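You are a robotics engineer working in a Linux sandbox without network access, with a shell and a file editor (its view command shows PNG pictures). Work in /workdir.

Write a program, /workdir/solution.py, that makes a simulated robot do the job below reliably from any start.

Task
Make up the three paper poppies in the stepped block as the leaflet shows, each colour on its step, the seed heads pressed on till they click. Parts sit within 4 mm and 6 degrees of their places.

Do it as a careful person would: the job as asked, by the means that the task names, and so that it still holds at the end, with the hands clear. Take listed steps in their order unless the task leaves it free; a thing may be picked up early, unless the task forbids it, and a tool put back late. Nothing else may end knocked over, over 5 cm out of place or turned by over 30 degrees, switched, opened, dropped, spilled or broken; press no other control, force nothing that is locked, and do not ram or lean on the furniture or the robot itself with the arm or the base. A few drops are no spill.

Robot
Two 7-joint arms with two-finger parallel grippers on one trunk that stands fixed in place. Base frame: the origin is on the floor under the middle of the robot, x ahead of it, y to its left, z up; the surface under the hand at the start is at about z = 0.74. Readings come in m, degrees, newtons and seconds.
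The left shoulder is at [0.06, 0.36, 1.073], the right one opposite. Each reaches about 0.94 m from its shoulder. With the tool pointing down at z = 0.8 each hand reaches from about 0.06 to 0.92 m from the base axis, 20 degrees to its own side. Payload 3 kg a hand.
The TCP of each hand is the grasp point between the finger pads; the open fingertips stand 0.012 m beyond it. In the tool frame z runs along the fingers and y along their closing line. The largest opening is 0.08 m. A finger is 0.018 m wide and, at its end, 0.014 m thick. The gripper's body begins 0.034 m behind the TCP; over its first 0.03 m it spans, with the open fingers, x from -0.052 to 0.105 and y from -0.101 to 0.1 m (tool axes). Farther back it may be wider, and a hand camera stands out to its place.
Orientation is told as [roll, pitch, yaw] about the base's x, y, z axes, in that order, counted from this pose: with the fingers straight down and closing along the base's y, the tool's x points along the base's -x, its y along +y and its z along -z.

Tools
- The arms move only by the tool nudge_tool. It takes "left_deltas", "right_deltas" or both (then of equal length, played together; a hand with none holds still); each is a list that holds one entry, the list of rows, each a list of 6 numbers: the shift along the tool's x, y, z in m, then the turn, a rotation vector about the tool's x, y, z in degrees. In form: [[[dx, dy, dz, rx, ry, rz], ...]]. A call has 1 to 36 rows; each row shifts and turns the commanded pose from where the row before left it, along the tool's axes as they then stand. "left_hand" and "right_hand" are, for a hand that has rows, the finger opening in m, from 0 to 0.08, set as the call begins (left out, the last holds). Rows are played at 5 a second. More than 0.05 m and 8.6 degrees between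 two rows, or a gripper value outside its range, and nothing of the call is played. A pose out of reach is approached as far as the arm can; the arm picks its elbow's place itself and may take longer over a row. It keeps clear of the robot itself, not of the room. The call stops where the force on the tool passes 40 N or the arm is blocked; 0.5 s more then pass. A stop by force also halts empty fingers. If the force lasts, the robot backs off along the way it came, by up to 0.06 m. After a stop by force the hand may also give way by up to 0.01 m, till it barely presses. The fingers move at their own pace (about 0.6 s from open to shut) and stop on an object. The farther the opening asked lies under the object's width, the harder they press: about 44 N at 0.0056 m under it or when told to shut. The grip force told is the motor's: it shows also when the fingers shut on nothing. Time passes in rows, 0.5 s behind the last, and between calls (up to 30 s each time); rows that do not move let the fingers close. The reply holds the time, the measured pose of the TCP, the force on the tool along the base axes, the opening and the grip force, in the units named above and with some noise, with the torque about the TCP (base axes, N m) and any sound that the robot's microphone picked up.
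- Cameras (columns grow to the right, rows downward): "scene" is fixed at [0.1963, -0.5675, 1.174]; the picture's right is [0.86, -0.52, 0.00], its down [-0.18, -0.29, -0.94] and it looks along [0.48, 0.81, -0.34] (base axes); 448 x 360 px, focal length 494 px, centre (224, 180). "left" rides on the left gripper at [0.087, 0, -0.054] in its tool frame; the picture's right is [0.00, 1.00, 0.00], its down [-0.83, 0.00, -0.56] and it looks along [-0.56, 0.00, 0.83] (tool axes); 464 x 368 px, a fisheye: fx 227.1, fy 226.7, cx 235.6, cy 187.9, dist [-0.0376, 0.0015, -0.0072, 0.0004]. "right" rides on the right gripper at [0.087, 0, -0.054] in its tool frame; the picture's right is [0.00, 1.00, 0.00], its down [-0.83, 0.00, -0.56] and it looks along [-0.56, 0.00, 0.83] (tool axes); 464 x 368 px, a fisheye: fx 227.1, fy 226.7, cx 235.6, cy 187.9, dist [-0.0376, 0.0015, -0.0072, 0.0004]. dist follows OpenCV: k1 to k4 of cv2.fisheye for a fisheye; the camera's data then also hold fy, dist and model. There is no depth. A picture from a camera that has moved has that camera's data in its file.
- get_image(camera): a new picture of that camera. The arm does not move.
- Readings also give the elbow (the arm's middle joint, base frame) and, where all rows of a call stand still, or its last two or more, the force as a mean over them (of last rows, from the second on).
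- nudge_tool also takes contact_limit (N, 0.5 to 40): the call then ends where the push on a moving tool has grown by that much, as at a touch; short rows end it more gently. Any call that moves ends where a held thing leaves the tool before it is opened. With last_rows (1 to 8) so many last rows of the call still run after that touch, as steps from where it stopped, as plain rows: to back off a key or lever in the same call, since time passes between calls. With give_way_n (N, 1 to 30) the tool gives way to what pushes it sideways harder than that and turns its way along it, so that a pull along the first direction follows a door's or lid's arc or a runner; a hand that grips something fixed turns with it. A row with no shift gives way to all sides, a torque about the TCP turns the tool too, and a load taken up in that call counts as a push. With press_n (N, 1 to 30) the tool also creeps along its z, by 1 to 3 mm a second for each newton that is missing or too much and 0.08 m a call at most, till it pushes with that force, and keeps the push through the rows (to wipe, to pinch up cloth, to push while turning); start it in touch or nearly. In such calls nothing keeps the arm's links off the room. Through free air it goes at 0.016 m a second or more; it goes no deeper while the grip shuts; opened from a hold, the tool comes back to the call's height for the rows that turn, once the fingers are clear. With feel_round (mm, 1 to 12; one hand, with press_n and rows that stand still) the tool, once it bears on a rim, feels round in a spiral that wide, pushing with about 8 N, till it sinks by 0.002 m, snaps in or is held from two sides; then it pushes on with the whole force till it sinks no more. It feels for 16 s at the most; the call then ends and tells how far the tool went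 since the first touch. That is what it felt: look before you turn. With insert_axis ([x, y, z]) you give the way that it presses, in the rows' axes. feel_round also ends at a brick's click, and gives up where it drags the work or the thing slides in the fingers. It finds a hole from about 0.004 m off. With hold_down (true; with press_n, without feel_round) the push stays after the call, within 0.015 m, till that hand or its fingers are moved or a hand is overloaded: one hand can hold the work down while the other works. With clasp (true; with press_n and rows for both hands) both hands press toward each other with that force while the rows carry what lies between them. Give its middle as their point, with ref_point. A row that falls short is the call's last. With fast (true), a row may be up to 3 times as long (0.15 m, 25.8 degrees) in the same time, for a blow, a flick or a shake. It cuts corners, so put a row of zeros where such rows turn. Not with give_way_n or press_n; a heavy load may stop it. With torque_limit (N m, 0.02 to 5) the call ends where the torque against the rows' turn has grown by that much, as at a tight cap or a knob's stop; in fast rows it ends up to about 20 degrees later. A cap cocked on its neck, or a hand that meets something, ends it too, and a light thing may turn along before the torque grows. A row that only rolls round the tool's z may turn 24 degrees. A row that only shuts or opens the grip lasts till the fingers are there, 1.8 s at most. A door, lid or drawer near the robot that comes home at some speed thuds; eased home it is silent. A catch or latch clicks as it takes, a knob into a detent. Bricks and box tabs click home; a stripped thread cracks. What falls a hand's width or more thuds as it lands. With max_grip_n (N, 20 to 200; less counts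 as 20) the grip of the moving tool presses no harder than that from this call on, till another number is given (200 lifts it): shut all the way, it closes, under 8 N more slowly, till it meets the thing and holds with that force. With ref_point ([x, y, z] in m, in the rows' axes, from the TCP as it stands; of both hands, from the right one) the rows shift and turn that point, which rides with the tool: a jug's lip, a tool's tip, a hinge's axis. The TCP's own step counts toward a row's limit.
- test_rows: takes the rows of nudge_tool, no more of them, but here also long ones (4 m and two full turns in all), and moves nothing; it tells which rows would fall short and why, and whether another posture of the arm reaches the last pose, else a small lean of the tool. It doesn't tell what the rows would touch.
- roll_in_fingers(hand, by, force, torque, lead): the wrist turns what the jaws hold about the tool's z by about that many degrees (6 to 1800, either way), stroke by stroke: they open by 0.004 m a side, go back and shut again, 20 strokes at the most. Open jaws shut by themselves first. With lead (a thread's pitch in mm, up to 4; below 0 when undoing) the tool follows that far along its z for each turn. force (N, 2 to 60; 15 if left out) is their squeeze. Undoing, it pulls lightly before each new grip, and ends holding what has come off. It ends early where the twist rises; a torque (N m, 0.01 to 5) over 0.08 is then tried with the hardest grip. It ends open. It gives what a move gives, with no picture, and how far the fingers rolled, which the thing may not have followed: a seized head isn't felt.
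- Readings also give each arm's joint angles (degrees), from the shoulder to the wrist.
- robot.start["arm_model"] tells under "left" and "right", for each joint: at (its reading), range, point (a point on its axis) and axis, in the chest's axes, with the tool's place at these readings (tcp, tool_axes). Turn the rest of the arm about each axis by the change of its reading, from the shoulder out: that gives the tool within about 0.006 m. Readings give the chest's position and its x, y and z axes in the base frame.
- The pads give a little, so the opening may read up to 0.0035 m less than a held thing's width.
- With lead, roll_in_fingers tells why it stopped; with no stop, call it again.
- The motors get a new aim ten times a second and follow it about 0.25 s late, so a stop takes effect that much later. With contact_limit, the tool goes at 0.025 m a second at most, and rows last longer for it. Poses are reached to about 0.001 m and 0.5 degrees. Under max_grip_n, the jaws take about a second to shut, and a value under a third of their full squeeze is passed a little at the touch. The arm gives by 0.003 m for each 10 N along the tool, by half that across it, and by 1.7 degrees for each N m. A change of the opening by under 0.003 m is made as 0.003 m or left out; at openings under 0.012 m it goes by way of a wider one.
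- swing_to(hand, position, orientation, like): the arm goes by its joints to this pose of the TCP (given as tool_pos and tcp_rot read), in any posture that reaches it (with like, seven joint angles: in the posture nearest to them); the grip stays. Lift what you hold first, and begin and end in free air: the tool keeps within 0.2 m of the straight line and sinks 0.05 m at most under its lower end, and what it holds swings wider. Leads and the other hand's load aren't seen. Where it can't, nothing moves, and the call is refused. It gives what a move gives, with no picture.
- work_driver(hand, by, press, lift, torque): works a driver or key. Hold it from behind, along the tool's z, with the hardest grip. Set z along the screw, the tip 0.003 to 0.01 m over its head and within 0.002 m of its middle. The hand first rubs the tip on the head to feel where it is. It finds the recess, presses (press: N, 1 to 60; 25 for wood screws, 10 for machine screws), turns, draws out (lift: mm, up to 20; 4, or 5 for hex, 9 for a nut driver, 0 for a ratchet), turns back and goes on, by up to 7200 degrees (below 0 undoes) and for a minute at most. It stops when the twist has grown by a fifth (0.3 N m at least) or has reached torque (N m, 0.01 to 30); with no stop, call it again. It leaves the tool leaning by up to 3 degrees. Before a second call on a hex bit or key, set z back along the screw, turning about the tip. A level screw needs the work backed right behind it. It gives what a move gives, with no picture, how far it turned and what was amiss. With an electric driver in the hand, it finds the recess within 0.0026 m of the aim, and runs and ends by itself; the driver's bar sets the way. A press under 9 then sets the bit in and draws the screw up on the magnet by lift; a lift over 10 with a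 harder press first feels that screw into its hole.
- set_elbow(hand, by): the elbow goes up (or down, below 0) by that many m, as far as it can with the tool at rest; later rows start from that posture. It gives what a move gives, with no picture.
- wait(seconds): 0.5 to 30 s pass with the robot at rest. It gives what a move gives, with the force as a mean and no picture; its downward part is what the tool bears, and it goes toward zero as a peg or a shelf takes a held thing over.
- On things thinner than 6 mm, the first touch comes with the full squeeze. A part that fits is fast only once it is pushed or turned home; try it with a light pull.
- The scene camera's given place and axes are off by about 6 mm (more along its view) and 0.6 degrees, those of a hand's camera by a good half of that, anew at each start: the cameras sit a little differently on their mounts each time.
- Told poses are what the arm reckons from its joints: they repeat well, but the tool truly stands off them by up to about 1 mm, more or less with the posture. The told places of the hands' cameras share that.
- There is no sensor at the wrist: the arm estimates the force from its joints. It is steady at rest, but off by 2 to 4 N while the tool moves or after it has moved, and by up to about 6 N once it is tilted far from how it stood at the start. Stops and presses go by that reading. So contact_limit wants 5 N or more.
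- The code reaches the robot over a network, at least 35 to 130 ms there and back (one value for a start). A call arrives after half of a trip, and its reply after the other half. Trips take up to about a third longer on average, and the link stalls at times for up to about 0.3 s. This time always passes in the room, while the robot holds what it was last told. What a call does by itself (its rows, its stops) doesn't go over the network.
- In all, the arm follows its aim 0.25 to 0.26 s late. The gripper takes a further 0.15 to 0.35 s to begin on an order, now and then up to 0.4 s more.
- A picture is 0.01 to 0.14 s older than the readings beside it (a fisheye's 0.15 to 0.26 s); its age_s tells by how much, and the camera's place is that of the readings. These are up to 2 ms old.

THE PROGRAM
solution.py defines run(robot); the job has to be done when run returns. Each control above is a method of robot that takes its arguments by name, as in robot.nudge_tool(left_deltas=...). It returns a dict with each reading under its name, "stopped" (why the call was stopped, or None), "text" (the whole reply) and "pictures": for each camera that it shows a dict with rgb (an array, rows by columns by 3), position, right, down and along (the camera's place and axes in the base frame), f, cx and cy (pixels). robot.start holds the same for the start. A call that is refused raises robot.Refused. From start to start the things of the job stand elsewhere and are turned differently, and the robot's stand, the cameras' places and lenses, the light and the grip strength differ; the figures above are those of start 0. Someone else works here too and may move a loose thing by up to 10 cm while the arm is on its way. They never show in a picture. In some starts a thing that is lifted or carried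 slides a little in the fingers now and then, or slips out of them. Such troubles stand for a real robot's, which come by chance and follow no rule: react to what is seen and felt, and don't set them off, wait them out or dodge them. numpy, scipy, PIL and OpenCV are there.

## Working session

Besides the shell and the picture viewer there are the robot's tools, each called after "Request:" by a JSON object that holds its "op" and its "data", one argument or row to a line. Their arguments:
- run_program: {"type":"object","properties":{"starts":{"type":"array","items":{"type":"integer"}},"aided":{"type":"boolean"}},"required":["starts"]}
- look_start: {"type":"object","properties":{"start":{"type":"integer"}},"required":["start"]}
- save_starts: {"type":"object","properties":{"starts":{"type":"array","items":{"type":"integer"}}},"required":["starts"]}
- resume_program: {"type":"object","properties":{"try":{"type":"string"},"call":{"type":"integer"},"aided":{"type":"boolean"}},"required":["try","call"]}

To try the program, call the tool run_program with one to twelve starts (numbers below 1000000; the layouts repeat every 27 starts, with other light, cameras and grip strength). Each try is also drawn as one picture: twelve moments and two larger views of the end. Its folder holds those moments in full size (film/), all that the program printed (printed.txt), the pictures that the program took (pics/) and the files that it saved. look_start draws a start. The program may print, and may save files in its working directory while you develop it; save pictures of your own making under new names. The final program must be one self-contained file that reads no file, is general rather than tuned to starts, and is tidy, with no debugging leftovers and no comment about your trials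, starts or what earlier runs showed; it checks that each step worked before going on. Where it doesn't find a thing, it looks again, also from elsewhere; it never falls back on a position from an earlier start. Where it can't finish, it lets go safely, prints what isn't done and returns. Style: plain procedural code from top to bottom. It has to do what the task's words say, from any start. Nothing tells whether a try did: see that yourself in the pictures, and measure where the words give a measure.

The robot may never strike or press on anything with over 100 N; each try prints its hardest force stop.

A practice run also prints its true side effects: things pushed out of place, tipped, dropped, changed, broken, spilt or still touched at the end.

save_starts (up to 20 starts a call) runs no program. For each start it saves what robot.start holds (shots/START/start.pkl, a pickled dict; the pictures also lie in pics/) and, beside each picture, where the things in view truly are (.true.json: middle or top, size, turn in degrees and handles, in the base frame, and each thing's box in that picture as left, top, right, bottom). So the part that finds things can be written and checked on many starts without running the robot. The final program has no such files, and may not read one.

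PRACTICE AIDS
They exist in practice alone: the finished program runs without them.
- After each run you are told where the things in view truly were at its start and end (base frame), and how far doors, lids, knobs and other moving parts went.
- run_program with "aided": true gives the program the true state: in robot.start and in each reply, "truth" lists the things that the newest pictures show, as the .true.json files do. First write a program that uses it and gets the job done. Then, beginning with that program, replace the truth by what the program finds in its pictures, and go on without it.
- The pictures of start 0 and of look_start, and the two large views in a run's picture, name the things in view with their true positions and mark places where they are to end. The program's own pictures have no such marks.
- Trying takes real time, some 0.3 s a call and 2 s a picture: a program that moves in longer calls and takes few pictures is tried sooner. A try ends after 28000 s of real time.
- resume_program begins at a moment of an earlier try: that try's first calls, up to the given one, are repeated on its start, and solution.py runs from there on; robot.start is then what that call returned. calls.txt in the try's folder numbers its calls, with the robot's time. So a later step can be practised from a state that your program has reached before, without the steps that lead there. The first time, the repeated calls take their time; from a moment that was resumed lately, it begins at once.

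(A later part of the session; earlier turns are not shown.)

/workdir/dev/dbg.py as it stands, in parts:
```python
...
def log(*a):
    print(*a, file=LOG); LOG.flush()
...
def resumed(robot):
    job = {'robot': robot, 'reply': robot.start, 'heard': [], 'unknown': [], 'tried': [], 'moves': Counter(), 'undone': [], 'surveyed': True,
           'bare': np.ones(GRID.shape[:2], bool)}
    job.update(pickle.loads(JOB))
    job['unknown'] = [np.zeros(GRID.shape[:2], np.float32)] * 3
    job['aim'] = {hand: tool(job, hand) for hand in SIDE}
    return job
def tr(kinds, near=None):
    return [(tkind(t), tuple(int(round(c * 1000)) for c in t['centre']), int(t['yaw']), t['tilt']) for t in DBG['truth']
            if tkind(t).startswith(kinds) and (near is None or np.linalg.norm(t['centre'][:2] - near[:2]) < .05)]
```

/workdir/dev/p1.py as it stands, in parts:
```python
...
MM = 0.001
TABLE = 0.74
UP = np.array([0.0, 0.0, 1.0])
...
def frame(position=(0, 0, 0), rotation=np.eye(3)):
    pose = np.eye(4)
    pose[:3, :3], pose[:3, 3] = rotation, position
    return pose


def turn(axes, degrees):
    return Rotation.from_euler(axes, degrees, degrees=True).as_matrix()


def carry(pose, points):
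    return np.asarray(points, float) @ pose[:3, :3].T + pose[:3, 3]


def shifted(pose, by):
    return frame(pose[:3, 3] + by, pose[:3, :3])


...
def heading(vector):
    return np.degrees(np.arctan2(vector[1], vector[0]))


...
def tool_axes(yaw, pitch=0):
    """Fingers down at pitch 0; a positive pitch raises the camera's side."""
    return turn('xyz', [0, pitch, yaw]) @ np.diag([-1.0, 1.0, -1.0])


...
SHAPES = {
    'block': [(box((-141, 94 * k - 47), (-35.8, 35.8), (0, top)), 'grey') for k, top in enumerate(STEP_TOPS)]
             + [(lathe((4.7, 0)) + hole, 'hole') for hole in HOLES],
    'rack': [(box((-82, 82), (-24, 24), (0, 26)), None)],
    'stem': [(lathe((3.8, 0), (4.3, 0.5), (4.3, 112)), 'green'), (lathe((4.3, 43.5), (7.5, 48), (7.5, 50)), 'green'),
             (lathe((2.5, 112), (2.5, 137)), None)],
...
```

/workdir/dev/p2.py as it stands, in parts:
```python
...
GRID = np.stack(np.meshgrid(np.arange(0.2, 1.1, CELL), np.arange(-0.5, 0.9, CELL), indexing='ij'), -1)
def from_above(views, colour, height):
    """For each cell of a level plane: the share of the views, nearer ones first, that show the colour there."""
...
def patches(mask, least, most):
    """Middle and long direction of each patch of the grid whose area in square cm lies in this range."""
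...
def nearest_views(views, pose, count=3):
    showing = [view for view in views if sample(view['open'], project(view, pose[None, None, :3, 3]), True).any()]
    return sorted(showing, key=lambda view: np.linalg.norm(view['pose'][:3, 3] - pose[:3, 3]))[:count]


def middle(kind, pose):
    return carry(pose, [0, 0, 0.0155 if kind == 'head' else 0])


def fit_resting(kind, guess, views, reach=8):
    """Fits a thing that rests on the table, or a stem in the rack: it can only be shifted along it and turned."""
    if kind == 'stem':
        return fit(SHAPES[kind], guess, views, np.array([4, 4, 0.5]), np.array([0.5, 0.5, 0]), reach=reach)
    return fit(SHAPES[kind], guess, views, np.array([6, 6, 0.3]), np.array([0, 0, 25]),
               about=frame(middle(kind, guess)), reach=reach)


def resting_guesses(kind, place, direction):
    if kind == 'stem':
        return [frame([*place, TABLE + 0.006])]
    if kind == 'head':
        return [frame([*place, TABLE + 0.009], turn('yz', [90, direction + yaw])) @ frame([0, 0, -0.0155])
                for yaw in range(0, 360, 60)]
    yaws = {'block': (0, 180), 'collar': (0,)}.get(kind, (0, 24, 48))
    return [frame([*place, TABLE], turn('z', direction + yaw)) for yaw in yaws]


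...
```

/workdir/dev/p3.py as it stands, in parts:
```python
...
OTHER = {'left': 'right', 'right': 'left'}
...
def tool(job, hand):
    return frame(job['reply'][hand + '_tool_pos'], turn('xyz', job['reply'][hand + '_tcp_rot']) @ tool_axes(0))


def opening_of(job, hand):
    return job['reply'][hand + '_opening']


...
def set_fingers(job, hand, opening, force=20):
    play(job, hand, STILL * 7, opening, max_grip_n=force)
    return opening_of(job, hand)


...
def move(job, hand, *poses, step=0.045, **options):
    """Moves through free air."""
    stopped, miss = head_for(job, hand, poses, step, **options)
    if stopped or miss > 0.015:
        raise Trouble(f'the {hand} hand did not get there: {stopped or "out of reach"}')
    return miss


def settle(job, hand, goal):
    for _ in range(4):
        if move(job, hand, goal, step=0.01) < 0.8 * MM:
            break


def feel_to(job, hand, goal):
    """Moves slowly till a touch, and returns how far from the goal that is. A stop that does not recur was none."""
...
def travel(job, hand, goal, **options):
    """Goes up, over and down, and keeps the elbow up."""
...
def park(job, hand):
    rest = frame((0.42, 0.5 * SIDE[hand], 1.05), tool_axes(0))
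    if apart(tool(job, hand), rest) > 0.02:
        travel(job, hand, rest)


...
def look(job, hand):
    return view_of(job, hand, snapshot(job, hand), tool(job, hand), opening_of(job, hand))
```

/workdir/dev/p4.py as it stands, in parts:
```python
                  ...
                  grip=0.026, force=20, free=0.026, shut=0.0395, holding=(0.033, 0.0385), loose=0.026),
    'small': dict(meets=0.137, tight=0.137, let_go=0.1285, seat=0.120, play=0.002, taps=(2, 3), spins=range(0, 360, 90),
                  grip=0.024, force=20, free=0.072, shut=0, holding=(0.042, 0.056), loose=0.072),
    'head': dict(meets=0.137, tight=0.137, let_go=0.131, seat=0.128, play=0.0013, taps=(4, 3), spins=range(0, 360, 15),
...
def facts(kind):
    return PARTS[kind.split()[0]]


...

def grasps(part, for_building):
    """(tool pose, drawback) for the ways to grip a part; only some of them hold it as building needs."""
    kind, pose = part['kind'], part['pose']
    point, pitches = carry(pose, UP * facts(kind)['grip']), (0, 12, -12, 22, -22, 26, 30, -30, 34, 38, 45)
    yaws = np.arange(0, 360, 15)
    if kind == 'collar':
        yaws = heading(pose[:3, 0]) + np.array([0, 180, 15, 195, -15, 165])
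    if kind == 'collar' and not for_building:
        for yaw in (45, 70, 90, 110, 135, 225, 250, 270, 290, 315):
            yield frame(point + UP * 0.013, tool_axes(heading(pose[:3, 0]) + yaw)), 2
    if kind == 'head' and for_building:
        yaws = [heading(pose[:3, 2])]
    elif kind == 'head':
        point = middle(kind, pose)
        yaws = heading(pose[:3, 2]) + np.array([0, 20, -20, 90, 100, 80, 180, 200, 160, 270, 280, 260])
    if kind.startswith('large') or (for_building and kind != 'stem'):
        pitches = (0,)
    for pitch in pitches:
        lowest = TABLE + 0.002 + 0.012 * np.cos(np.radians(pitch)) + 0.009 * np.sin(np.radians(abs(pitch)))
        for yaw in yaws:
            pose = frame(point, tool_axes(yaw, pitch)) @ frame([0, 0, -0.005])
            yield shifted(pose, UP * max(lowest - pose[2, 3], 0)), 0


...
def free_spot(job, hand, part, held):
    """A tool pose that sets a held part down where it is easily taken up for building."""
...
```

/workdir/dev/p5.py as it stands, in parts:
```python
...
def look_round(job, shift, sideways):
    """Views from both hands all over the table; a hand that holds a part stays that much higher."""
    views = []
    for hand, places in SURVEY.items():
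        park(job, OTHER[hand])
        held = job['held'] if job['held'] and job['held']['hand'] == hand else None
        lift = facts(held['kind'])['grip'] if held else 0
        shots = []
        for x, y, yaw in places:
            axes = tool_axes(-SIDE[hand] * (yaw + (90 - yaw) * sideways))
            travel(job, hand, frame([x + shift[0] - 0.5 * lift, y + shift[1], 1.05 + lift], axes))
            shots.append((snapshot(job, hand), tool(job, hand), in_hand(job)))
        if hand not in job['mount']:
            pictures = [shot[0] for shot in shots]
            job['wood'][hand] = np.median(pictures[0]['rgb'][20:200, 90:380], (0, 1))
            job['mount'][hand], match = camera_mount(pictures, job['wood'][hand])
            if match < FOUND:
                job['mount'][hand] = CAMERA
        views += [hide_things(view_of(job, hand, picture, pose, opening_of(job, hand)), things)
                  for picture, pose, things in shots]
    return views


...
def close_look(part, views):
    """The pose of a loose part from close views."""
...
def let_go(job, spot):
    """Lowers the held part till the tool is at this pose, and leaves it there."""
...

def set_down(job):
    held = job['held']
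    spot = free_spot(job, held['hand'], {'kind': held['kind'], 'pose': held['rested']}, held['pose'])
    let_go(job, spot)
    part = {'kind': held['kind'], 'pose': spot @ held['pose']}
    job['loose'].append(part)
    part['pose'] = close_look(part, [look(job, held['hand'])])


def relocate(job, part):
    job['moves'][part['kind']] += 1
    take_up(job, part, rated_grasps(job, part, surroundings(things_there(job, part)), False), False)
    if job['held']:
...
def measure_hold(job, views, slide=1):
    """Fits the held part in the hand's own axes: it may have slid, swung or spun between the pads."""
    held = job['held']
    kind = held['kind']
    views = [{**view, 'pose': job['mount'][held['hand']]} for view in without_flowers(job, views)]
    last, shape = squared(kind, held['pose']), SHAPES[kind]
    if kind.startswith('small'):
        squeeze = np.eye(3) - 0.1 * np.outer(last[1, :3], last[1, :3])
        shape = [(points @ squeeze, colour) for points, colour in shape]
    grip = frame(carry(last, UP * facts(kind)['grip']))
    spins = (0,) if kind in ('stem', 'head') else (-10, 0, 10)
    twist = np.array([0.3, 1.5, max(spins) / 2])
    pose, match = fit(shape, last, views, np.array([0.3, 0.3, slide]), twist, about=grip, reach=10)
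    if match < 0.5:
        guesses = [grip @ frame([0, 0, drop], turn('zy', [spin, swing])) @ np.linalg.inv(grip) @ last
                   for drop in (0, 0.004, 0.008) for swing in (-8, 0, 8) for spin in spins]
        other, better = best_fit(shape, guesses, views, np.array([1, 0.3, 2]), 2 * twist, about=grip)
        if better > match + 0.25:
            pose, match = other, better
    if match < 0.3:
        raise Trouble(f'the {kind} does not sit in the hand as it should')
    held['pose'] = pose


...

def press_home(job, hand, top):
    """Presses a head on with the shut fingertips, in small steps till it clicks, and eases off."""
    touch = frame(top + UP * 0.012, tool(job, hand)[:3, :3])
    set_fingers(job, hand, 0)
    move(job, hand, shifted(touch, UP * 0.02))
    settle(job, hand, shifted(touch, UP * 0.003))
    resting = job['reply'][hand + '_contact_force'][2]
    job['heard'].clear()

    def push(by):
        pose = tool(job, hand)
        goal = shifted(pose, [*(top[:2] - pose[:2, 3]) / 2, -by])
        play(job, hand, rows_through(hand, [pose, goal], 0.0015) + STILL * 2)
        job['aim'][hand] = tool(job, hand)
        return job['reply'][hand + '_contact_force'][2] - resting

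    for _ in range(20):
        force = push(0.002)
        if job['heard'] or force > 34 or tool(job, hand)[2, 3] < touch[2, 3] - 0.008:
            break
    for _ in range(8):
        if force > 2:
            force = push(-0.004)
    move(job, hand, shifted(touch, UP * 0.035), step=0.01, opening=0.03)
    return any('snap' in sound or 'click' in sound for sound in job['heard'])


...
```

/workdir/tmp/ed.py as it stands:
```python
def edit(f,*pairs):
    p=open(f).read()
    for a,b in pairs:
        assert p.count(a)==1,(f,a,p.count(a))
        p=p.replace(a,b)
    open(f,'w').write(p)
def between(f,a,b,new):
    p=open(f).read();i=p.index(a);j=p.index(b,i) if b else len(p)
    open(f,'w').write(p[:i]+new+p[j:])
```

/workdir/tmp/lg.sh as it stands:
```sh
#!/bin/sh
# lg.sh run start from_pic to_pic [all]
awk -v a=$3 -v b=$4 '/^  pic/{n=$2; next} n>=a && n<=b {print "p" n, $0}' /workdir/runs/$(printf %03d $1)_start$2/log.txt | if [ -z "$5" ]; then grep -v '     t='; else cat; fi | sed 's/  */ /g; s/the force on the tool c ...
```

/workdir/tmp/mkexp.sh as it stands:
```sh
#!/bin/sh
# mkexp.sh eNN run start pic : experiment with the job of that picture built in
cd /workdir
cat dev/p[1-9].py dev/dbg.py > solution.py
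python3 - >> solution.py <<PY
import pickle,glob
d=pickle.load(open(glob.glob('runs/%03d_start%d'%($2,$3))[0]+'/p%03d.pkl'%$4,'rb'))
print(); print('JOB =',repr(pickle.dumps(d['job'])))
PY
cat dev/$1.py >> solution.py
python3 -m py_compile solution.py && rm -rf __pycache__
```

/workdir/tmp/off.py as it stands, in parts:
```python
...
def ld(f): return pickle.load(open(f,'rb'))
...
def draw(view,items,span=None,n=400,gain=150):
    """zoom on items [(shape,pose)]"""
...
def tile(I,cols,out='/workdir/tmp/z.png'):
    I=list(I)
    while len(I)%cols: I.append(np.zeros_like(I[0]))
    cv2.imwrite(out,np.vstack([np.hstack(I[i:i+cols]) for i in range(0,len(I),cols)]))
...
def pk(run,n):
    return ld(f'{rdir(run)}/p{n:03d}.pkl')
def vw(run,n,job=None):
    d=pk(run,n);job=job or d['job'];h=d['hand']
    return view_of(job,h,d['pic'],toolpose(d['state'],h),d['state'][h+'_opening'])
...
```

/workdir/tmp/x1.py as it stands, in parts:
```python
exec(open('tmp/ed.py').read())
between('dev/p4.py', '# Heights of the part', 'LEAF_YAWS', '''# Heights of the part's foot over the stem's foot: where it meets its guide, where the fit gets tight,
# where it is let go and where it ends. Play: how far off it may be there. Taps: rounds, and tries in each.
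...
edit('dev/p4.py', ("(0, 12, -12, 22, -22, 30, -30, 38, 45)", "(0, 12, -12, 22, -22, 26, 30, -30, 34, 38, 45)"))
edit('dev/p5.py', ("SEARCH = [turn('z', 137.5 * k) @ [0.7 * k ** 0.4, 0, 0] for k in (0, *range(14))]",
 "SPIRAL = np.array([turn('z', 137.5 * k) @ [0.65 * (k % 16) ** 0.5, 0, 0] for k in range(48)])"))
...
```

```bash
cd /workdir; python3 - <<'E'
exec(open('tmp/ed.py').read())
edit('dev/p4.py',("""    'small': dict(meets=0.137, tight=0.137, let_go=0.1285, seat=0.120, play=0.002, taps=(2, 3), spins=range(0, 360, 90),
                  grip=0.024, force=20, free=0.072, shut=0, holding=(0.042, 0.056), loose=0.072),""",
"""    'small': dict(meets=0.137, tight=0.137, let_go=0.121, seat=0.120, play=0.002, taps=(2, 3), spins=range(0, 360, 90),
                  grip=0.025, force=20, free=0.008, shut=0.021, holding=(0.0145, 0.02), loose=0.008),"""))
edit('dev/p5.py',("""    if kind.startswith('small'):
        squeeze = np.eye(3) - 0.1 * np.outer(last[1, :3], last[1, :3])
        shape = [(points @ squeeze, colour) for points, colour in shape]
""",""),
("""    set_fingers(job, hand, 0)
    move(job, hand, shifted(touch, UP * 0.02))
    settle(job, hand, shifted(touch, UP * 0.003))
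    resting = job['reply'][hand + '_contact_force'][2]
    job['heard'].clear()
""","""    set_fingers(job, hand, 0)
    move(job, hand, shifted(touch, UP * 0.02))
    settle(job, hand, shifted(touch, UP * 0.006))
    resting = job['reply'][hand + '_contact_force'][2]
"""),
("""    park(job, OTHER[hand])
    for k in range(rounds):
""","""    park(job, OTHER[hand])
    job['heard'].clear()
    for k in range(rounds):
"""),
("if job['heard'] or force > 34","if clicked(job) or force > 34"),
("""    return any('snap' in sound or 'click' in sound for sound in job['heard'])
""","""    return clicked(job)
"""),
("""def press_home(job, hand, top):""","""def clicked(job):
    return any('snap' in sound or 'click' in sound for sound in job['heard'])


def press_home(job, hand, top):"""))
E
cat > dev/e18.py <<'E'

def run(robot):
    job = resumed(robot); hand = 'left'
    park(job, 'right')
    for kind, tipz, pivots in (('large yellow', 19, (26, 42)), ('small orange', 18, (25,))):
      part = [p for p in job['loose'] if p['kind'] == kind][0]; how = facts(kind)
      P = part['pose']; first = True
      for pivot in pivots:
        for pitch in (12, 22, 30, -22):
            g = lambda P: frame(carry(P, UP * pivot * MM), tool_axes(0 if pitch > 0 else -150, pitch)) @ frame([0, 0, (pivot - tipz - 12) * MM])
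            travel(job, hand, shifted(g(P), UP * .04), opening=how['free'], max_grip_n=20)
            part['pose'] = P = close_look(part, [look(job, hand)])
            move(job, hand, shifted(g(P), UP * .03))
            miss = feel_to(job, hand, g(P)); settle(job, hand, g(P))
            w = set_fingers(job, hand, how['shut']); f = job['reply']['left_contact_force']
            move(job, hand, shifted(tool(job, hand), UP * .04), step=.01)
            v = look(job, hand)
            print(kind, pivot, pitch, 'miss %.1f' % (miss * 1000), 'w', w, opening_of(job, hand), f, tr(kind), (P[:3, 3] * 1000).round(1))
            feel_to(job, hand, shifted(g(P), UP * .001))
            set_fingers(job, hand, how['free'])
            r = job['reply']['stopped'], job['reply']['left_contact_force'], opening_of(job, hand)
            move(job, hand, shifted(g(P), UP * .04), step=.015); look(job, hand)
            print('    released', r, tr(kind))
E
tmp/mkexp.sh e18 29 76 12
```

```text
(no output)
```

Request:
{"op": "resume_program", "data": {
  "try": "029_start76",
  "call": 26,
  "aided": true
}}

```text
start 76: the program crashed; ended at 327 s after 160 calls; force stops 2, the hardest at 47 N; side effects: poppy block is still touched; picture: runs/031_start76/film.png
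truly, at the start (base frame, m): stepped block middle [0.667, 0.28, 0.767], turned -90.0 degrees; poppy stem middle [0.808, 0.047, 0.814], turned -85.0 degrees; leaf collar middle [0.405, 0.313, 0.751], turned -100.0 degrees; large orange petal cup middle [0.672, 0.022, 0.754], turned -171.0 degrees; small orange petal cup middle [0.532, 0.354, 0.753], turned 159.0 degrees; poppy stem middle [0.812, -0.005, 0.814], turned -85.0 degrees; leaf collar middle [0.378, 0.091, 0.751], turned -86.0 degrees; large yellow petal cup middle [0.446, 0.51, 0.754], turned -113.0 degrees; small yellow petal cup middle [0.528, 0.237, 0.753], turned 130.0 degrees; poppy stem middle [0.816, -0.056, 0.814], turned -85.0 degrees; leaf collar middle [0.526, 0.144, 0.751], turned 34.0 degrees; large pink petal cup middle [0.77, 0.392, 0.754], turned -15.0 degrees; small pink petal cup middle [0.791, 0.295, 0.753], turned -173.0 degrees; seed head middle [0.665, -0.092, 0.749], turned 138.0 degrees; seed head middle [0.573, -0.079, 0.749], turned -66.0 degrees; seed head middle [0.806, -0.132, 0.749], turned 116.0 degrees
truly, at the end (base frame, m): stepped block middle [0.667, 0.28, 0.767], turned -90.0 degrees; poppy stem middle [0.808, 0.047, 0.814], turned -85.0 degrees; leaf collar middle [0.405, 0.313, 0.751], turned -100.0 degrees; large orange petal cup middle [0.672, 0.022, 0.754], turned -171.0 degrees; small orange petal cup middle [0.533, 0.353, 0.753], turned 160.0 degrees; poppy stem middle [0.812, -0.005, 0.814], turned -85.0 degrees; leaf collar middle [0.378, 0.091, 0.751], turned -86.0 degrees; large yellow petal cup middle [0.444, 0.511, 0.754], turned -116.0 degrees; small yellow petal cup middle [0.528, 0.237, 0.753], turned 130.0 degrees; poppy stem middle [0.816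, -0.056, 0.814], turned -85.0 degrees; leaf collar middle [0.526, 0.144, 0.751], turned 34.0 degrees; large pink petal cup middle [0.77, 0.392, 0.754], turned -15.0 degrees; small pink petal cup middle [0.791, 0.295, 0.753], turned -173.0 degrees; seed head middle [0.665, -0.092, 0.749], turned 138.0 degrees; seed head middle [0.573, -0.079, 0.749], turned -66.0 degrees; lantern base middle [0.645, -0.48, 0.755], turned -90.0 degrees
.1]
    released (None, [0.8, -0.7, 1.9], 0.0266) [('large yellow', (445, 510, 754), -113, 0)]
large yellow 42 12 miss 0.4 w 0.0367 0.0367 [-0.7, -1.0, 1.4] [('large yellow', (445, 511, 795), -113, 0)] [443.5 510.2 740.3]
    released (None, [-0.2, -1.0, 0.2], 0.0259) [('large yellow', (444, 511, 754), -115, 0)]
large yellow 42 22 miss 0.3 w 0.0367 0.0367 [0.5, -1.5, 1.3] [('large yellow', (444, 511, 794), -116, 0)] [443.5 510.7 740.5]
    released (None, [0.3, -2.2, 1.7], 0.0255) [('large yellow', (444, 511, 754), -116, 0)]
large yellow 42 30 miss 0.5 w 0.0364 0.0364 [-0.2, -1.2, 0.7] [('large yellow', (445, 511, 795), -116, 0)] [443.6 511.1 740.2]
    released (None, [-0.7, -2.4, 1.5], 0.0255) [('large yellow', (444, 512, 754), -116, 0)]
large yellow 42 -22 miss 0.5 w 0.036 0.0364 [0.4, -0.3, 0.2] [('large yellow', (444, 511, 794), -116, 1)] [444.  511.9 740. ]
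    released (None, [0.3, -0.4, 1.1], 0.0262) [('large yellow', (444, 511, 754), -116, 0)]
small orange 25 12 miss 0.7 w 0.0164 0.0164 [1.5, -1.2, 0.7] [('small orange', (532, 354, 793), 160, 0)] [531.  354.2 739.9]
    released (None, [-0.1, -1.0, 1.3], 0.0073) [('small orange', (532, 354, 753), 160, 0)]
small orange 25 22 miss 0.6 w 0.0168 0.0168 [-0.1, -0.2, 0.7] [('small orange', (531, 353, 793), 160, 0)] [530.9 353.6 740. ]
    released (None, [0.1, -0.1, 0.4], 0.008) [('small orange', (532, 353, 753), 160, 0)]
small orange 25 30 miss 0.4 w 0.0171 0.0175 [1.0, -0.7, 1.9] [('small orange', (532, 353, 794), 160, 0)] [531.  353.1 739.9]
    released (None, [-0.2, -1.1, 2.6], 0.0084) [('small orange', (533, 353, 753), 160, 0)]
Traceback (most recent call last):
  File "solution.py", line 1360, in run
    miss = feel_to(job, hand, g(P)); settle(job, hand, g(P))
                                     ~~~~~~^^^^^^^^^^^^^^^^^
  File "solution.py", line 450, in settle
    if move(job, hand, goal, step=0.01) < 0.8 * MM:
       ~~~~^^^^^^^^^^^^^^^^^^^^^^^^^^^^
  File "solution.py", line 444, in move
    raise Trouble(f'the {hand} hand did not get there: {stopped or "out of reach"}')
<run_path>.Trouble: the left hand did not get there: stopped in row 2 (left hand): the force on the tool passed its limit at 47 N (the readings are from after the stop); the commanded pose is now the measured one
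```

```bash
cd /workdir; head -8 runs/031_start76/printed.txt | cut -c1-200
```

```text
large yellow 26 12 miss 0.5 w 0.0367 0.0367 [0.1, -1.3, 1.8] [('large yellow', (445, 511, 794), -113, 0)] [444.8 509.6 740.1]
    released (None, [2.1, -1.6, 1.2], 0.0259) [('large yellow', (445, 509, 754), -113, 0)]
large yellow 26 22 miss 0.6 w 0.0371 0.0371 [0.4, -1.4, 0.9] [('large yellow', (445, 509, 795), -113, 0)] [444.4 509.  740.5]
    released (None, [0.4, -2.0, 1.9], 0.0259) [('large yellow', (446, 510, 754), -113, 0)]
large yellow 26 30 miss 0.5 w 0.0364 0.0364 [-1.1, -2.2, 0.6] [('large yellow', (446, 510, 795), -112, 0)] [445.1 509.5 740.4]
    released (None, [0.4, -1.1, 1.1], 0.0255) [('large yellow', (445, 510, 754), -113, 0)]
large yellow 26 -22 miss 0.7 w 0.036 0.036 [0.8, -0.8, 0.5] [('large yellow', (445, 511, 796), -113, 0)] [445.  510.4 740.1]
    released (None, [0.8, -0.7, 1.9], 0.0266) [('large yellow', (445, 510, 754), -113, 0)]
```

```bash
cd /workdir; python3 - <<'E'
exec(open('tmp/ed.py').read())
edit('dev/p4.py',("""    if kind.startswith('large') or (for_building and kind != 'stem'):
        pitches = (0,)
""","""    if for_building and kind != 'stem':
        pitches = (0,)
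    elif kind.startswith(('large', 'small')):
        pitches = pitches[:8]
"""))
E
for f in runs/*/log.txt; do grep -B3 -A1 -H "left the\|no longer\|thud" $f | sed 's/  */ /g' | cut -c1-215; done | head -90
```

```text
runs/018_start1/log.txt- t=744 l n=2 recover [ 469.6 51.8 1046.2] [-0.4, -45.3, -90.2] F [-2.3, 4.9, -2.8] op 0.0246 
runs/018_start1/log.txt- t=745 r n=4 recover [ 449.5 -3.1 1030. ] [0.0, -45.2, 89.7] F [-4.2, -2.6, 1.6] op 0.017 
runs/018_start1/log.txt-SURVEY
runs/018_start1/log.txt: t=750 r n=19 move [ 418.9 -499.6 1049.2] [0.0, 0.2, -0.2] F [-1.4, 0.5, 0.8] op 0.0167 ['heard: thud, thud']
runs/018_start1/log.txt- t=754 l n=19 move [ 419.5 299.4 1048.8] [-0.3, -0.2, 0.2] F [0.5, -1.6, -1.7] op 0.0251 
--
runs/018_start1/log.txt- t=994 l n=13 move [ 419.9 499.5 1050.5] [0.1, 0.2, 0.1] F [0.0, -0.6, -1.8] op 0.0262 
runs/018_start1/log.txt- t=997 r n=9 move [ 359.8 -199.8 1050.8] [0.0, 0.2, 44.7] F [1.1, 0.6, 0.3] op 0.017 
runs/018_start1/log.txt- pic 181 right
runs/018_start1/log.txt: t=999 r n=8 move [ 540.4 -49.6 1050.2] [-0.1, 0.0, 45.2] F [0.0, 0.8, 0.2] op 0.017 ['heard: thud']
runs/018_start1/log.txt- pic 182 right
runs/018_start8/log.txt- t=768 l n=5 push [726.5 308.3 915.9] [-0.1, -0.1, -43.0] F [-0.1, -2.2, 5.7] op 0.0167 
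runs/018_start8/log.txt- t=770 l n=5 push [726.4 308.3 916. ] [-0.1, 0.0, -43.0] F [0.3, -2.2, 2.4] op 0.0167 
runs/018_start8/log.txt- t=772 l n=7 set_fingers [726.4 308.4 916.1] [-0.1, 0.0, -43.0] F [-0.1, -1.5, 2.0] op 0.0217 
runs/018_start8/log.txt: t=774 l n=6 move [725.8 307.8 960.5] [-0.1, 0.0, -43.0] F [2.3, -1.0, -2.6] op 0.022 ['heard: thud']
runs/018_start8/log.txt- pic 105 left
runs/020_start13/log.txt- t=603 l n=7 recover [ 679.8 393.3 1030. ] [0.0, 2.3, -65.0] F [0.2, -0.2, -1.0] op 0.016 
runs/020_start13/log.txt- t=604 r n=2 recover [ 420. -499.9 1050.1] [0.1, 0.2, -0.1] F [0.6, -0.8, 0.4] op 0.08 
runs/020_start13/log.txt-SURVEY
runs/020_start13/log.txt: t=607 l n=11 move [ 419.3 301.1 1049.9] [-0.1, -0.1, -0.3] F [2.3, -0.6, -0.1] op 0.0082 stopped in row 11 (left hand): the held thing left the tool; the commanded pose is now the measured 
runs/020_start13/log.txt:TROUBLE the left hand did not get there: stopped in row 11 (left hand): the held thing left the tool; the commanded pose is now the measured one match 0.25650557620817843
runs/020_start13/log.txt- t=608 l n=2 recover [ 419.4 301.1 1049.9] [-0.1, 0.0, -0.4] F [2.2, -0.7, -0.2] op 0.0004 
runs/020_start14/log.txt- close small pink v2 m0.92 moved [ 0. -0.3 -0. ] est-true [-0.6 1. 0.2] tilt 0.0/0 yaw -30/-34.0
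runs/020_start14/log.txt- t=507 l n=2 move [533.4 -46.7 768.5] [0.0, 0.1, -89.9] F [1.3, 0.0, 1.5] op 0.0716 
runs/020_start14/log.txt- t=510 l n=7 set_fingers [533.7 -47.2 768.6] [0.0, 0.1, -89.9] F [1.3, 0.1, 1.2] op 0.0497 
runs/020_start14/log.txt: t=511 l n=6 move [534.1 -48.3 804.1] [0.1, 0.0, -90.0] F [-0.9, 1.5, 0.8] op 0.0371 stopped in row 5 (left hand): the held thing left the tool; the commanded pose is now the measured one 
runs/020_start14/log.txt:TROUBLE the left hand did not get there: stopped in row 5 (left hand): the held thing left the tool; the commanded pose is now the measured one match 0.9154518950437318
runs/020_start14/log.txt- t=515 l n=17 recover [ 533. -47.6 1029.7] [0.3, -0.1, -89.9] F [-0.2, -0.8, 0.1] op 0.0 
runs/024_start10/log.txt- t=915 l n=3 move [717.9 247.5 949.9] [0.5, 0.3, -98.8] F [-0.4, 1.8, 1.6] op 0.0409 
runs/024_start10/log.txt- pic 153 left
runs/024_start10/log.txt-TROUBLE the small yellow is not in the hand match 0.9767441860465116
runs/024_start10/log.txt: t=916 l n=7 recover [718.3 247.9 950.9] [0.4, 0.2, -98.8] F [0.8, 1.7, 0.7] op 0.0198 stopped in row 1 (left hand): the held thing left the tool; the commanded pose is now the measured one 
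runs/024_start10/log.txt- t=917 r n=2 recover [ 422.1 -499.3 1048.7] [0.0, 0.0, -0.1] F [-1.9, 2.6, -1.7] op 0.0446 
runs/024_start14/log.txt- t=720 l n=5 move [ 449.7 84.7 1072.3] [0.1, -45.7, -90.3] F [-0.3, -2.4, 0.9] op 0.0169 
runs/024_start14/log.txt- t=724 r n=19 move [ 418.1 -500. 1049.8] [0.1, -0.1, 0.0] F [-1.0, 2.1, -0.4] op 0.0338 
runs/024_start14/log.txt-PUT head 1 call 343
runs/024_start14/log.txt: t=727 l n=13 move [ 547. 180. 1050.] [-0.1, -21.5, -70.8] F [0.3, -0.5, 0.8] op 0.0 stopped in row 7 (left hand): the held thing left the tool; the commanded pose is now the measured one ['
runs/024_start14/log.txt:TROUBLE the left hand did not get there: stopped in row 7 (left hand): the held thing left the tool; the commanded pose is now the measured one match 0.5660377358490566
runs/024_start14/log.txt- t=728 l n=2 recover [ 547. 180. 1050.] [0.0, -21.5, -70.9] F [0.7, -0.6, 0.6] op 0.0 
runs/024_start5/log.txt- t=1143 l n=2 recover [ 449.7 60.7 1077.2] [0.1, -33.0, -89.7] F [-0.4, 0.0, 0.0] op 0.0376 
runs/024_start5/log.txt- t=1145 r n=4 recover [ 450.8 -4.6 1027.5] [0.0, -45.3, 89.9] F [-0.6, -0.2, -0.7] op 0.0171 
runs/024_start5/log.txt-OVER
runs/024_start5/log.txt: t=1148 l n=18 move [ 430.6 321.2 1060.8] [-0.2, -13.6, -36.3] F [0.2, 1.5, 1.0] op 0.0319 stopped in row 11 (left hand): the held thing left the tool; the commanded pose is now the measured 
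runs/024_start5/log.txt:TROUBLE the left hand did not get there: stopped in row 11 (left hand): the held thing left the tool; the commanded pose is now the measured one match 0.7211538461538461
runs/024_start5/log.txt- t=1148 l n=2 recover [ 430.6 321.2 1060.8] [-0.2, -13.6, -36.3] F [0.4, 1.4, 1.0] op 0.035 
--
runs/024_start5/log.txt- t=1197 l n=5 move [ 449.1 60.5 1074.1] [-0.1, -32.7, -89.9] F [0.0, 1.0, 0.1] op 0.0167 
runs/024_start5/log.txt- t=1202 r n=19 move [ 420.1 -502.6 1050.7] [-0.1, 0.1, -0.2] F [-0.4, -0.3, -1.8] op 0.0338 
runs/024_start5/log.txt-PUT head 2 call 567
runs/024_start5/log.txt: t=1203 l n=11 move [ 530.8 88.1 1057.7] [-0.2, -20.7, -77.1] F [0.6, 0.2, 0.1] op 0.0 stopped in row 5 (left hand): the held thing left the tool; the commanded pose is now the measured one [
runs/024_start5/log.txt:TROUBLE the left hand did not get there: stopped in row 5 (left hand): the held thing left the tool; the commanded pose is now the measured one match 0.5922330097087378
runs/024_start5/log.txt- t=1204 l n=2 recover [ 530.8 88.1 1057.5] [-0.2, -20.8, -77.1] F [0.4, 0.1, -0.1] op 0.0 
--
runs/024_start5/log.txt- t=1276 r n=7 set_fingers [367.3 250.2 754.1] [0.0, -0.1, 85.3] F [-0.3, -0.9, 0.9] op 0.0163 
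runs/024_start5/log.txt- t=1278 r n=6 move [367.2 250.5 793.6] [0.0, -0.1, 85.3] F [-0.3, -0.4, -1.5] op 0.0163 
runs/024_start5/log.txt-OVER
runs/024_start5/log.txt: t=1281 r n=14 move [ 427.8 68.8 1030.9] [0.0, -32.8, 88.8] F [-0.5, -0.2, 0.4] op 0.0008 stopped in row 12 (right hand): the held thing left the tool; the commanded pose is now the measured 
runs/024_start5/log.txt:TROUBLE the right hand did not get there: stopped in row 12 (right hand): the held thing left the tool; the commanded pose is now the measured one match 0.88
runs/024_start5/log.txt- t=1282 l n=2 recover [ 420.1 500.4 1047.7] [0.0, 0.1, 0.1] F [0.5, 0.6, 1.1] op 0.0 
runs/029_start65/log.txt- feel short [0.2 0. 0.2]
runs/029_start65/log.txt- t=730 l n=7 set_fingers [ 450.7 25. 1015.3] [-0.1, -45.1, -90.1] F [1.0, 2.2, 1.5] op 0.0167 
runs/029_start65/log.txt- t=732 r n=7 set_fingers [ 450.3 -0.6 1000.3] [0.0, -44.9, 90.1] F [0.2, 0.5, 3.2] op 0.0338 
runs/029_start65/log.txt: t=734 l n=5 move [ 450.6 81.6 1072.1] [0.0, -45.1, -90.1] F [0.1, 0.5, 2.0] op 0.0 stopped in row 5 (left hand): the held thing left the tool; the commanded pose is now the measured one ['h
runs/029_start65/log.txt:TROUBLE the left hand did not get there: stopped in row 5 (left hand): the held thing left the tool; the commanded pose is now the measured one match 0.5673076923076923
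runs/029_start65/log.txt- t=735 l n=2 recover [ 450.6 81.5 1072. ] [0.0, -45.1, -90.1] F [0.1, 0.5, 1.9] op 0.0 
--
runs/029_start65/log.txt- t=810 r n=7 set_fingers [430. -20.2 754. ] [0.1, -0.1, 59.5] F [0.0, 1.1, 0.2] op 0.017 
runs/029_start65/log.txt- t=811 r n=5 move [429.8 -20.7 794.6] [0.1, -0.1, 59.5] F [1.5, 1.7, 0.8] op 0.017 
runs/029_start65/log.txt-OVER
runs/029_start65/log.txt: t=815 r n=17 move [ 446.4 -2.2 1030.2] [0.0, -36.0, 83.7] F [1.9, 0.8, 2.9] op 0.0 stopped in row 15 (right hand): the held thing left the tool; the commanded pose is now the measured one [
runs/029_start65/log.txt:TROUBLE the right hand did not get there: stopped in row 15 (right hand): the held thing left the tool; the commanded pose is now the measured one match 0.9192546583850931
runs/029_start65/log.txt- t=816 l n=2 recover [ 420.4 499.8 1049.6] [-0.1, 0.1, -0.1] F [-0.1, -0.4, -2.1] op 0.0 
runs/029_start76/log.txt- t=286 l n=2 recover [ 419. 498.8 1047.4] [0.0, -0.2, 0.2] F [0.1, -1.0, 1.8] op 0.022 
runs/029_start76/log.txt- t=287 r n=2 recover [ 804.1 -132.6 1029.3] [-0.4, -12.1, -82.8] F [2.2, -0.1, -0.5] op 0.0171 
runs/029_start76/log.txt-DOWN head
runs/029_start76/log.txt: t=292 r n=31 move [ 569.8 -180.7 1030.4] [-0.5, -12.2, 53.7] F [1.3, 0.5, -0.3] op 0.0 stopped in row 19 (right hand): the held thing left the tool; the commanded pose is now the measured o
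runs/029_start76/log.txt:TROUBLE the right hand did not get there: stopped in row 19 (right hand): the held thing left the tool; the commanded pose is now the measured one match 0.6415094339622641
runs/029_start76/log.txt- t=293 l n=2 recover [ 418.6 496.7 1047.3] [0.0, -0.2, 0.2] F [-0.1, -1.1, 1.2] op 0.022 
--
runs/029_start76/log.txt- t=828 l n=5 move [ 448.9 81.7 1071. ] [0.1, -45.2, -90.0] F [0.2, -0.7, 1.0] op 0.0168 
runs/029_start76/log.txt- t=833 r n=19 move [ 419.2 -501.5 1049.3] [0.3, 0.1, -0.1] F [0.7, 1.0, 1.3] op 0.0336 
runs/029_start76/log.txt-PUT head 1 call 376
runs/029_start76/log.txt: t=835 l n=12 move [ 573.1 199.6 1044.3] [-0.3, -17.0, -70.4] F [-0.5, -0.2, 2.2] op 0.0 stopped in row 8 (left hand): the held thing left the tool; the commanded pose is now the measured on
runs/029_start76/log.txt:TROUBLE the left hand did not get there: stopped in row 8 (left hand): the held thing left the tool; the commanded pose is now the measured one match 0.5533980582524272
runs/029_start76/log.txt- t=836 l n=2 recover [ 573. 199.5 1044.2] [-0.2, -17.0, -70.4] F [-0.4, -0.7, 1.6] op 0.0 
```

```bash
cd /workdir; cat > tmp/drops.py <<'E'
from off import *
import re
for f in sorted(glob.glob('/workdir/runs/*/log.txt')):
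    n=0;d=os.path.dirname(f)
    for l in open(f):
        m=re.match(r'  pic (\d+)',l)
        if m:n=int(m.group(1))
        if 'held thing left' in l and l.startswith('    t='):
            at=np.fromstring(re.search(r'\[(.*?)\]',l).group(1),sep=' ')
            def heads(ns):
                H={}
                for k in ns:
                    try:
                        for t in ld(f'{d}/p{k:03d}.pkl')['truth'] or []:
                            if kind(t)=='head' and t['centre'][2]<.8: H[tuple(np.round(t['centre'],2))]=(tuple(np.round(np.array(t['centre'])*1000).astype(int).tolist()),t['tilt'])
                    except FileNotFoundError: pass
                return H
            A=heads(range(max(n-8,1),n+1));B=heads(range(n+1,n+12))
            print(os.path.basename(d),'p',n,at,[v for k,v in B.items() if k not in A])
E
cd tmp; python3 drops.py; ls ../runs/024_start14 | tail -30 | tr '\n' ' '
```

```text
020_start13 p 102 [ 419.3  301.1 1049.9] []
020_start14 p 79 [534.1 -48.3 804.1] []
024_start10 p 153 [718.3 247.9 950.9] []
024_start14 p 107 [ 547.  180. 1050.] [((524, 145, 755), 0)]
024_start5 p 169 [ 430.6  321.2 1060.8] [((520, 26, 749), 90)]
024_start5 p 175 [ 530.8   88.1 1057.7] [((520, 26, 749), 90)]
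024_start5 p 188 [ 427.8   68.8 1030.9] []
029_start65 p 100 [ 450.6   81.6 1072.1] [((436, -9, 749), 90)]
029_start65 p 113 [ 446.4   -2.2 1030.2] [((468, -33, 749), 90)]
029_start76 p 40 [ 569.8 -180.7 1030.4] [((510, -133, 749), 90)]
029_start76 p 118 [ 573.1  199.6 1044.3] [((543, 246, 749), 90)]
p245.pkl p246.pkl p247.pkl p248.pkl p249.pkl p250.pkl p251.pkl p252.pkl p253.pkl p254.pkl p255.pkl p256.pkl p257.pkl p258.pkl p259.pkl p260.pkl p261.pkl p262.pkl p263.pkl p264.pkl p265.pkl p266.pkl p267.pkl p268.pkl p269.pkl p270.pkl p271.pkl p272.pkl printed.txt solution.py 
```

```bash
cd /workdir/tmp; ./lg.sh 24 14 106 142 | cut -c1-150; cat > t9.py <<'E'
from off import *
run=(24,14)
job=pk(run,119)['job']
V=[vw(run,m,job) for m in range(108,119)]
for t in pk(run,108)['truth']:
    if kind(t)=='head': print(t)
P=frame([.524,.145,.74])
near=nearest_views(V,P,6)
tile([draw(v,[(SHAPES['head'],P)],span=60,n=260) for v in near],3)
for c,h in (('pale',.012),('pale',.024),('dark',.012),('dark',.02)):
    s=from_above(V,c,h)
    print(c,h,[(p.round(3)) for p,_ in patches((s>.5)&(GRID[...,0]>.3),.5,9)])
for R in (np.eye(3),turn('x',180)):
    g=frame([.524,.145,.7555],R)@frame([0,0,-.0155])
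    print(fit_resting('head',g,near[:3],6)[1])
print([round(fit_resting('head',g,near[:3],6)[1],2) for g in resting_guesses('head',[.524,.145],0)])
E
python3 t9.py
```

```text
p107 feel short [ 0.2 -0.3 0.9]
p107 PUT head 1 call 343
p107 TROUBLE the left hand did not get there: stopped in row 7 (left hand): the held thing left the tool; the commanded pose is now the measured one m
p107 SURVEY
p140 SURVEYED 1 of 2 [array([-3.6, -1.1, -0. ]), array([ 3.1, -4.4, 0.3])]
p140 TAKE head at [841.9 -22.5 748.7] build=True []
p140 TAKE head at [841.9 -22.5 748.7] build=False []
p140 TAKE head at [841.9 -22.5 748.7] build=True []
p140 TAKE head at [841.9 -22.5 748.7] build=False []
p140 TAKE head at [841.9 -22.5 748.7] build=True []
p140 TAKE head at [841.9 -22.5 748.7] build=False []
p140 TROUBLE no hand can get at the head match 0.6547619047619048
p140 SURVEY
{'name': 'seed head', 'centre': [0.642, 0.372, 0.89], 'size': [0.018, 0.018, 0.031], 'yaw': -28.0, 'tilt': 0, 'foot_top_z': [0.874, 0.905]}
{'name': 'seed head', 'centre': [0.855, -0.016, 0.749], 'size': [0.018, 0.018, 0.031], 'yaw': 22.0, 'tilt': 90, 'foot_top_z': [0.74, 0.758]}
{'name': 'seed head', 'centre': [0.524, 0.145, 0.755], 'size': [0.018, 0.018, 0.031], 'yaw': -85.0, 'tilt': 0, 'foot_top_z': [0.74, 0.771]}
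pale 0.012 [array([0.52, 0.14]), array([ 0.86, -0.01]), array([0.97, 0.22])]
pale 0.024 [array([0.52, 0.14]), array([ 0.86, -0.01])]
dark 0.012 [array([ 0.54, -0.34]), array([ 0.54, -0.24]), array([ 0.55, -0.22]), array([ 0.57, -0.49]), array([ 0.58, -0.21]), array([ 0.59, -0.44]), array([ 0.6 , -0.34]), array([ 0.62, -0.21]), array([ 0.64, -0.49]), array([ 0.65, -0.4 ]), array([ 0.65, -0.33]), array([ 0.64, -0.22]), array([0.68, 0.31]), array([ 0.7 , -0.44]), array([ 0.76, -0.32]), array([0.77, 0.77]), array([ 0.79, -0.37]), array([ 0.85, -0.02]), array([ 0.9 , -0.28]), array([ 0.9 , -0.43]), array([ 0.93, -0.39]), array([ 0.96, -0.36]), array([0.96, 0.48]), array([ 0.98, -0.39]), array([0.96, 0.34]), array([ 0.97, -0.34]), array([0.97, 0.12]), array([0.97, 0.65]), array([1.  , 0.48]), array([0.99, 0.61]), array([ 1.04, -0.48]), array([ 1.04, -0.34]), array([1.03, 0.12]), array([ 1.04, -0.45]), array([1.03, 0.43]), array([1.03, 0.18]), array([1.06, 0.43]), array([1.05, 0.46]), array([ 1.05, -0.29]), array([1.06, 0.28]), array([1.07, 0.53]), array([1.07, 0.57]), array([1.07, 0.02]), array([1.07, 0.07]), array([1.07, 0.1 ]), array([1.07, 0.87])]
dark 0.02 [array([ 0.56, -0.49]), array([ 0.58, -0.21]), array([ 0.58, -0.45]), array([ 0.59, -0.43]), array([ 0.6 , -0.33]), array([ 0.64, -0.49]), array([ 0.64, -0.33]), array([ 0.64, -0.21]), array([ 0.67, -0.4 ]), array([ 0.7 , -0.43]), array([ 0.76, -0.32]), array([0.77, 0.76]), array([ 0.79, -0.32]), array([ 0.85, -0.02]), array([ 0.9 , -0.27]), array([ 0.92, -0.37]), array([ 0.96, -0.36]), array([0.96, 0.48]), array([ 0.97, -0.38]), array([ 0.97, -0.33]), array([0.99, 0.48]), array([0.99, 0.61]), array([ 1.03, -0.47]), array([ 1.03, -0.34]), array([ 1.03, -0.44]), array([1.03, 0.43]), array([ 1.04, -0.28]), array([1.06, 0.56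]), array([1.06, 0.43]), array([ 1.06, -0.  ]), array([1.06, 0.04]), array([1.06, 0.1 ]), array([1.06, 0.52]), array([1.06, 0.07]), array([1.06, 0.86])]
0.4807692307692308
0.21153846153846154
[np.float64(0.2), np.float64(0.26), np.float64(0.25), np.float64(0.14), np.float64(0.23), np.float64(0.27)]
```

View /workdir/tmp/z.png

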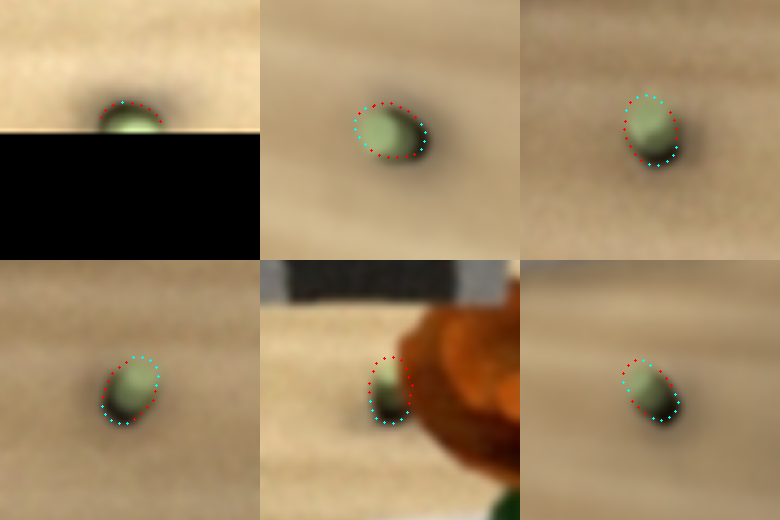

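```bash
cd /workdir; python3 - <<'E'
exec(open('tmp/ed.py').read())
edit('dev/p2.py',("""        return [frame([*place, TABLE + 0.009], turn('yz', [90, direction + yaw])) @ frame([0, 0, -0.0155])
                for yaw in range(0, 360, 60)]
""","""        lying = [frame([*place, TABLE + 0.009], turn('yz', [90, direction + yaw])) for yaw in range(0, 360, 60)]
        standing = [frame([*place, TABLE + 0.0155], turn('y', tilt)) for tilt in (0, 180)]
        return [pose @ frame([0, 0, -0.0155]) for pose in lying + standing]
"""))
edit('dev/p4.py',("""def grasps(part, for_building):
""","""def on_end(part):
    return part['kind'] == 'head' and abs(part['pose'][2, 2]) > 0.9


def grasps(part, for_building):
"""),
("""    if for_building and kind != 'stem':
        pitches = (0,)
""","""    if on_end(part):
        yaws, pitches = np.arange(0, 360, 15), () if for_building else pitches[8:]
    elif for_building and kind != 'stem':
        pitches = (0,)
"""))
edit('dev/p5.py',("""def set_down(job):
    held = job['held']
    spot = free_spot(job, held['hand'], {'kind': held['kind'], 'pose': held['rested']}, held['pose'])
    let_go(job, spot)
    part = {'kind': held['kind'], 'pose': spot @ held['pose']}
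    job['loose'].append(part)
""","""def set_down(job):
    \"\"\"Puts the held part on a free spot; a head that stood on end is tipped, so that it comes to lie.\"\"\"
    held = job['held']
    part = {'kind': held['kind'], 'pose': held['rested']}
    if on_end(part):
        pivot = frame(middle('head', held['rested']), held['taken_at'][:3, :3])
        part['pose'] = pivot @ frame(rotation=turn('y', -55)) @ np.linalg.inv(pivot) @ held['rested']
    spot = free_spot(job, held['hand'], part, held['pose'])
    let_go(job, spot)
    part['pose'] = spot @ held['pose']
    job['loose'].append(part)
"""))
E
cat > dev/e19.py <<'E'

def run(robot):
    job = resumed(robot); hand = 'right'
    park(job, 'left')
    heads = sorted([p for p in job['loose'] if p['kind'] == 'head'], key=lambda p: p['pose'][0, 3])[:2]
    for part, flip, place in zip(heads, (0, 180), ((0.5, -0.05), (0.62, -0.12))):
        P = part['pose']
        g = lambda P: shifted(frame(middle('head', P), tool_axes(heading(P[:3, 2]) + flip, -26)), UP * .008)
        travel(job, hand, shifted(g(P), UP * .04), opening=.044, max_grip_n=25)
        P = close_look(part, [look(job, hand)])
        feel_to(job, hand, g(P)); w = set_fingers(job, hand, 0, 25)
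        held = np.linalg.inv(tool(job, hand)) @ P
        move(job, hand, shifted(tool(job, hand), UP * .05))
        R = tool_axes(-30, 50)
        spot = frame(np.array([*place, TABLE + .018]) - R @ middle('head', held), R)
        travel(job, hand, shifted(spot, UP * .03))
        feel_to(job, hand, spot); set_fingers(job, hand, .044)
        move(job, hand, shifted(spot, UP * .06), step=.015); look(job, hand)
        print(flip, w, (spot @ held)[:3, 2], tr('head'))
    travel(job, hand, frame((.5, -.25, 1.07), tool_axes(0)), opening=.08)
    set_fingers(job, hand, .08); set_fingers(job, 'left', .08)
E
tmp/mkexp.sh e19 29 76 12
```

```text
(no output)
```

Request:
{"op": "resume_program", "data": {
  "try": "029_start76",
  "call": 26,
  "aided": true
}}

```text
start 76: the program crashed; ended at 99 s after 22 calls; force stops 1, the hardest at 69 N; side effects: poppy head0 is still touched; picture: runs/032_start76/film.png
truly, at the start (base frame, m): stepped block middle [0.667, 0.28, 0.767], turned -90.0 degrees; poppy stem middle [0.808, 0.047, 0.814], turned -85.0 degrees; leaf collar middle [0.405, 0.313, 0.751], turned -100.0 degrees; large orange petal cup middle [0.672, 0.022, 0.754], turned -171.0 degrees; small orange petal cup middle [0.532, 0.354, 0.753], turned 159.0 degrees; poppy stem middle [0.812, -0.005, 0.814], turned -85.0 degrees; leaf collar middle [0.378, 0.091, 0.751], turned -86.0 degrees; large yellow petal cup middle [0.446, 0.51, 0.754], turned -113.0 degrees; small yellow petal cup middle [0.528, 0.237, 0.753], turned 130.0 degrees; poppy stem middle [0.816, -0.056, 0.814], turned -85.0 degrees; leaf collar middle [0.526, 0.144, 0.751], turned 34.0 degrees; large pink petal cup middle [0.77, 0.392, 0.754], turned -15.0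 degrees; small pink petal cup middle [0.791, 0.295, 0.753], turned -173.0 degrees; seed head middle [0.665, -0.092, 0.749], turned 138.0 degrees; seed head middle [0.573, -0.079, 0.749], turned -66.0 degrees; seed head middle [0.806, -0.132, 0.749], turned 116.0 degrees
truly, at the end (base frame, m): stepped block middle [0.667, 0.28, 0.767], turned -90.0 degrees; poppy stem middle [0.808, 0.047, 0.814], turned -85.0 degrees; leaf collar middle [0.405, 0.313, 0.751], turned -100.0 degrees; large orange petal cup middle [0.672, 0.022, 0.754], turned -171.0 degrees; small orange petal cup middle [0.532, 0.354, 0.753], turned 159.0 degrees; poppy stem middle [0.812, -0.005, 0.814], turned -85.0 degrees; leaf collar middle [0.378, 0.091, 0.751], turned -86.0 degrees; large yellow petal cup middle [0.446, 0.51, 0.754], turned -113.0 degrees; small yellow petal cup middle [0.528, 0.237, 0.753], turned 130.0 degrees; poppy stem middle [0.816, -0.056, 0.814], turned -85.0 degrees; leaf collar middle [0.526, 0.144, 0.751], turned 34.0 degrees; large pink petal cup middle [0.77, 0.392, 0.754], turned -15.0 degrees; small pink petal cup middle [0.791, 0.295, 0.753], turned -173.0 degrees; seed head middle [0.621, -0.117, 0.822], turned -30.0 degrees; seed head middle [0.507, -0.053, 0.756], turned -29.0 degrees; seed head middle [0.806, -0.132, 0.749], turned 116.0 degrees
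0 0.0171 [ 0.2 -0.1 -1. ] [('head', (665, -92, 749), 138, 90), ('head', (507, -53, 756), -29, 170), ('head', (806, -132, 749), 116, 90)]
Traceback (most recent call last):
  File "solution.py", line 1376, in run
    travel(job, hand, shifted(spot, UP * .03))
    ~~~~~~^^^^^^^^^^^^^^^^^^^^^^^^^^^^^^^^^^^^
  File "solution.py", line 477, in travel
    move(job, hand, goal, **({'contact_limit': 12} if crowding(job, hand, goal, 0.03) > 0.3 else {'step': 0.03}))
    ~~~~^^^^^^^^^^^^^^^^^^^^^^^^^^^^^^^^^^^^^^^^^^^^^^^^^^^^^^^^^^^^^^^^^^^^^^^^^^^^^^^^^^^^^^^^^^^^^^^^^^^^^^^^^
  File "solution.py", line 445, in move
    raise Trouble(f'the {hand} hand did not get there: {stopped or "out of reach"}')
<run_path>.Trouble: the right hand did not get there: stopped in row 10 (right hand): the force on the tool passed its limit at 69 N (the readings are from after the stop); the commanded pose is now the measured one
```

```bash
cd /workdir; sed -i 's/((0.5, -0.05), (0.62, -0.12))/((0.42, -0.03), (0.51, -0.05))/' dev/e19.py; tmp/mkexp.sh e19 29 76 12
```

```text
(no output)
```

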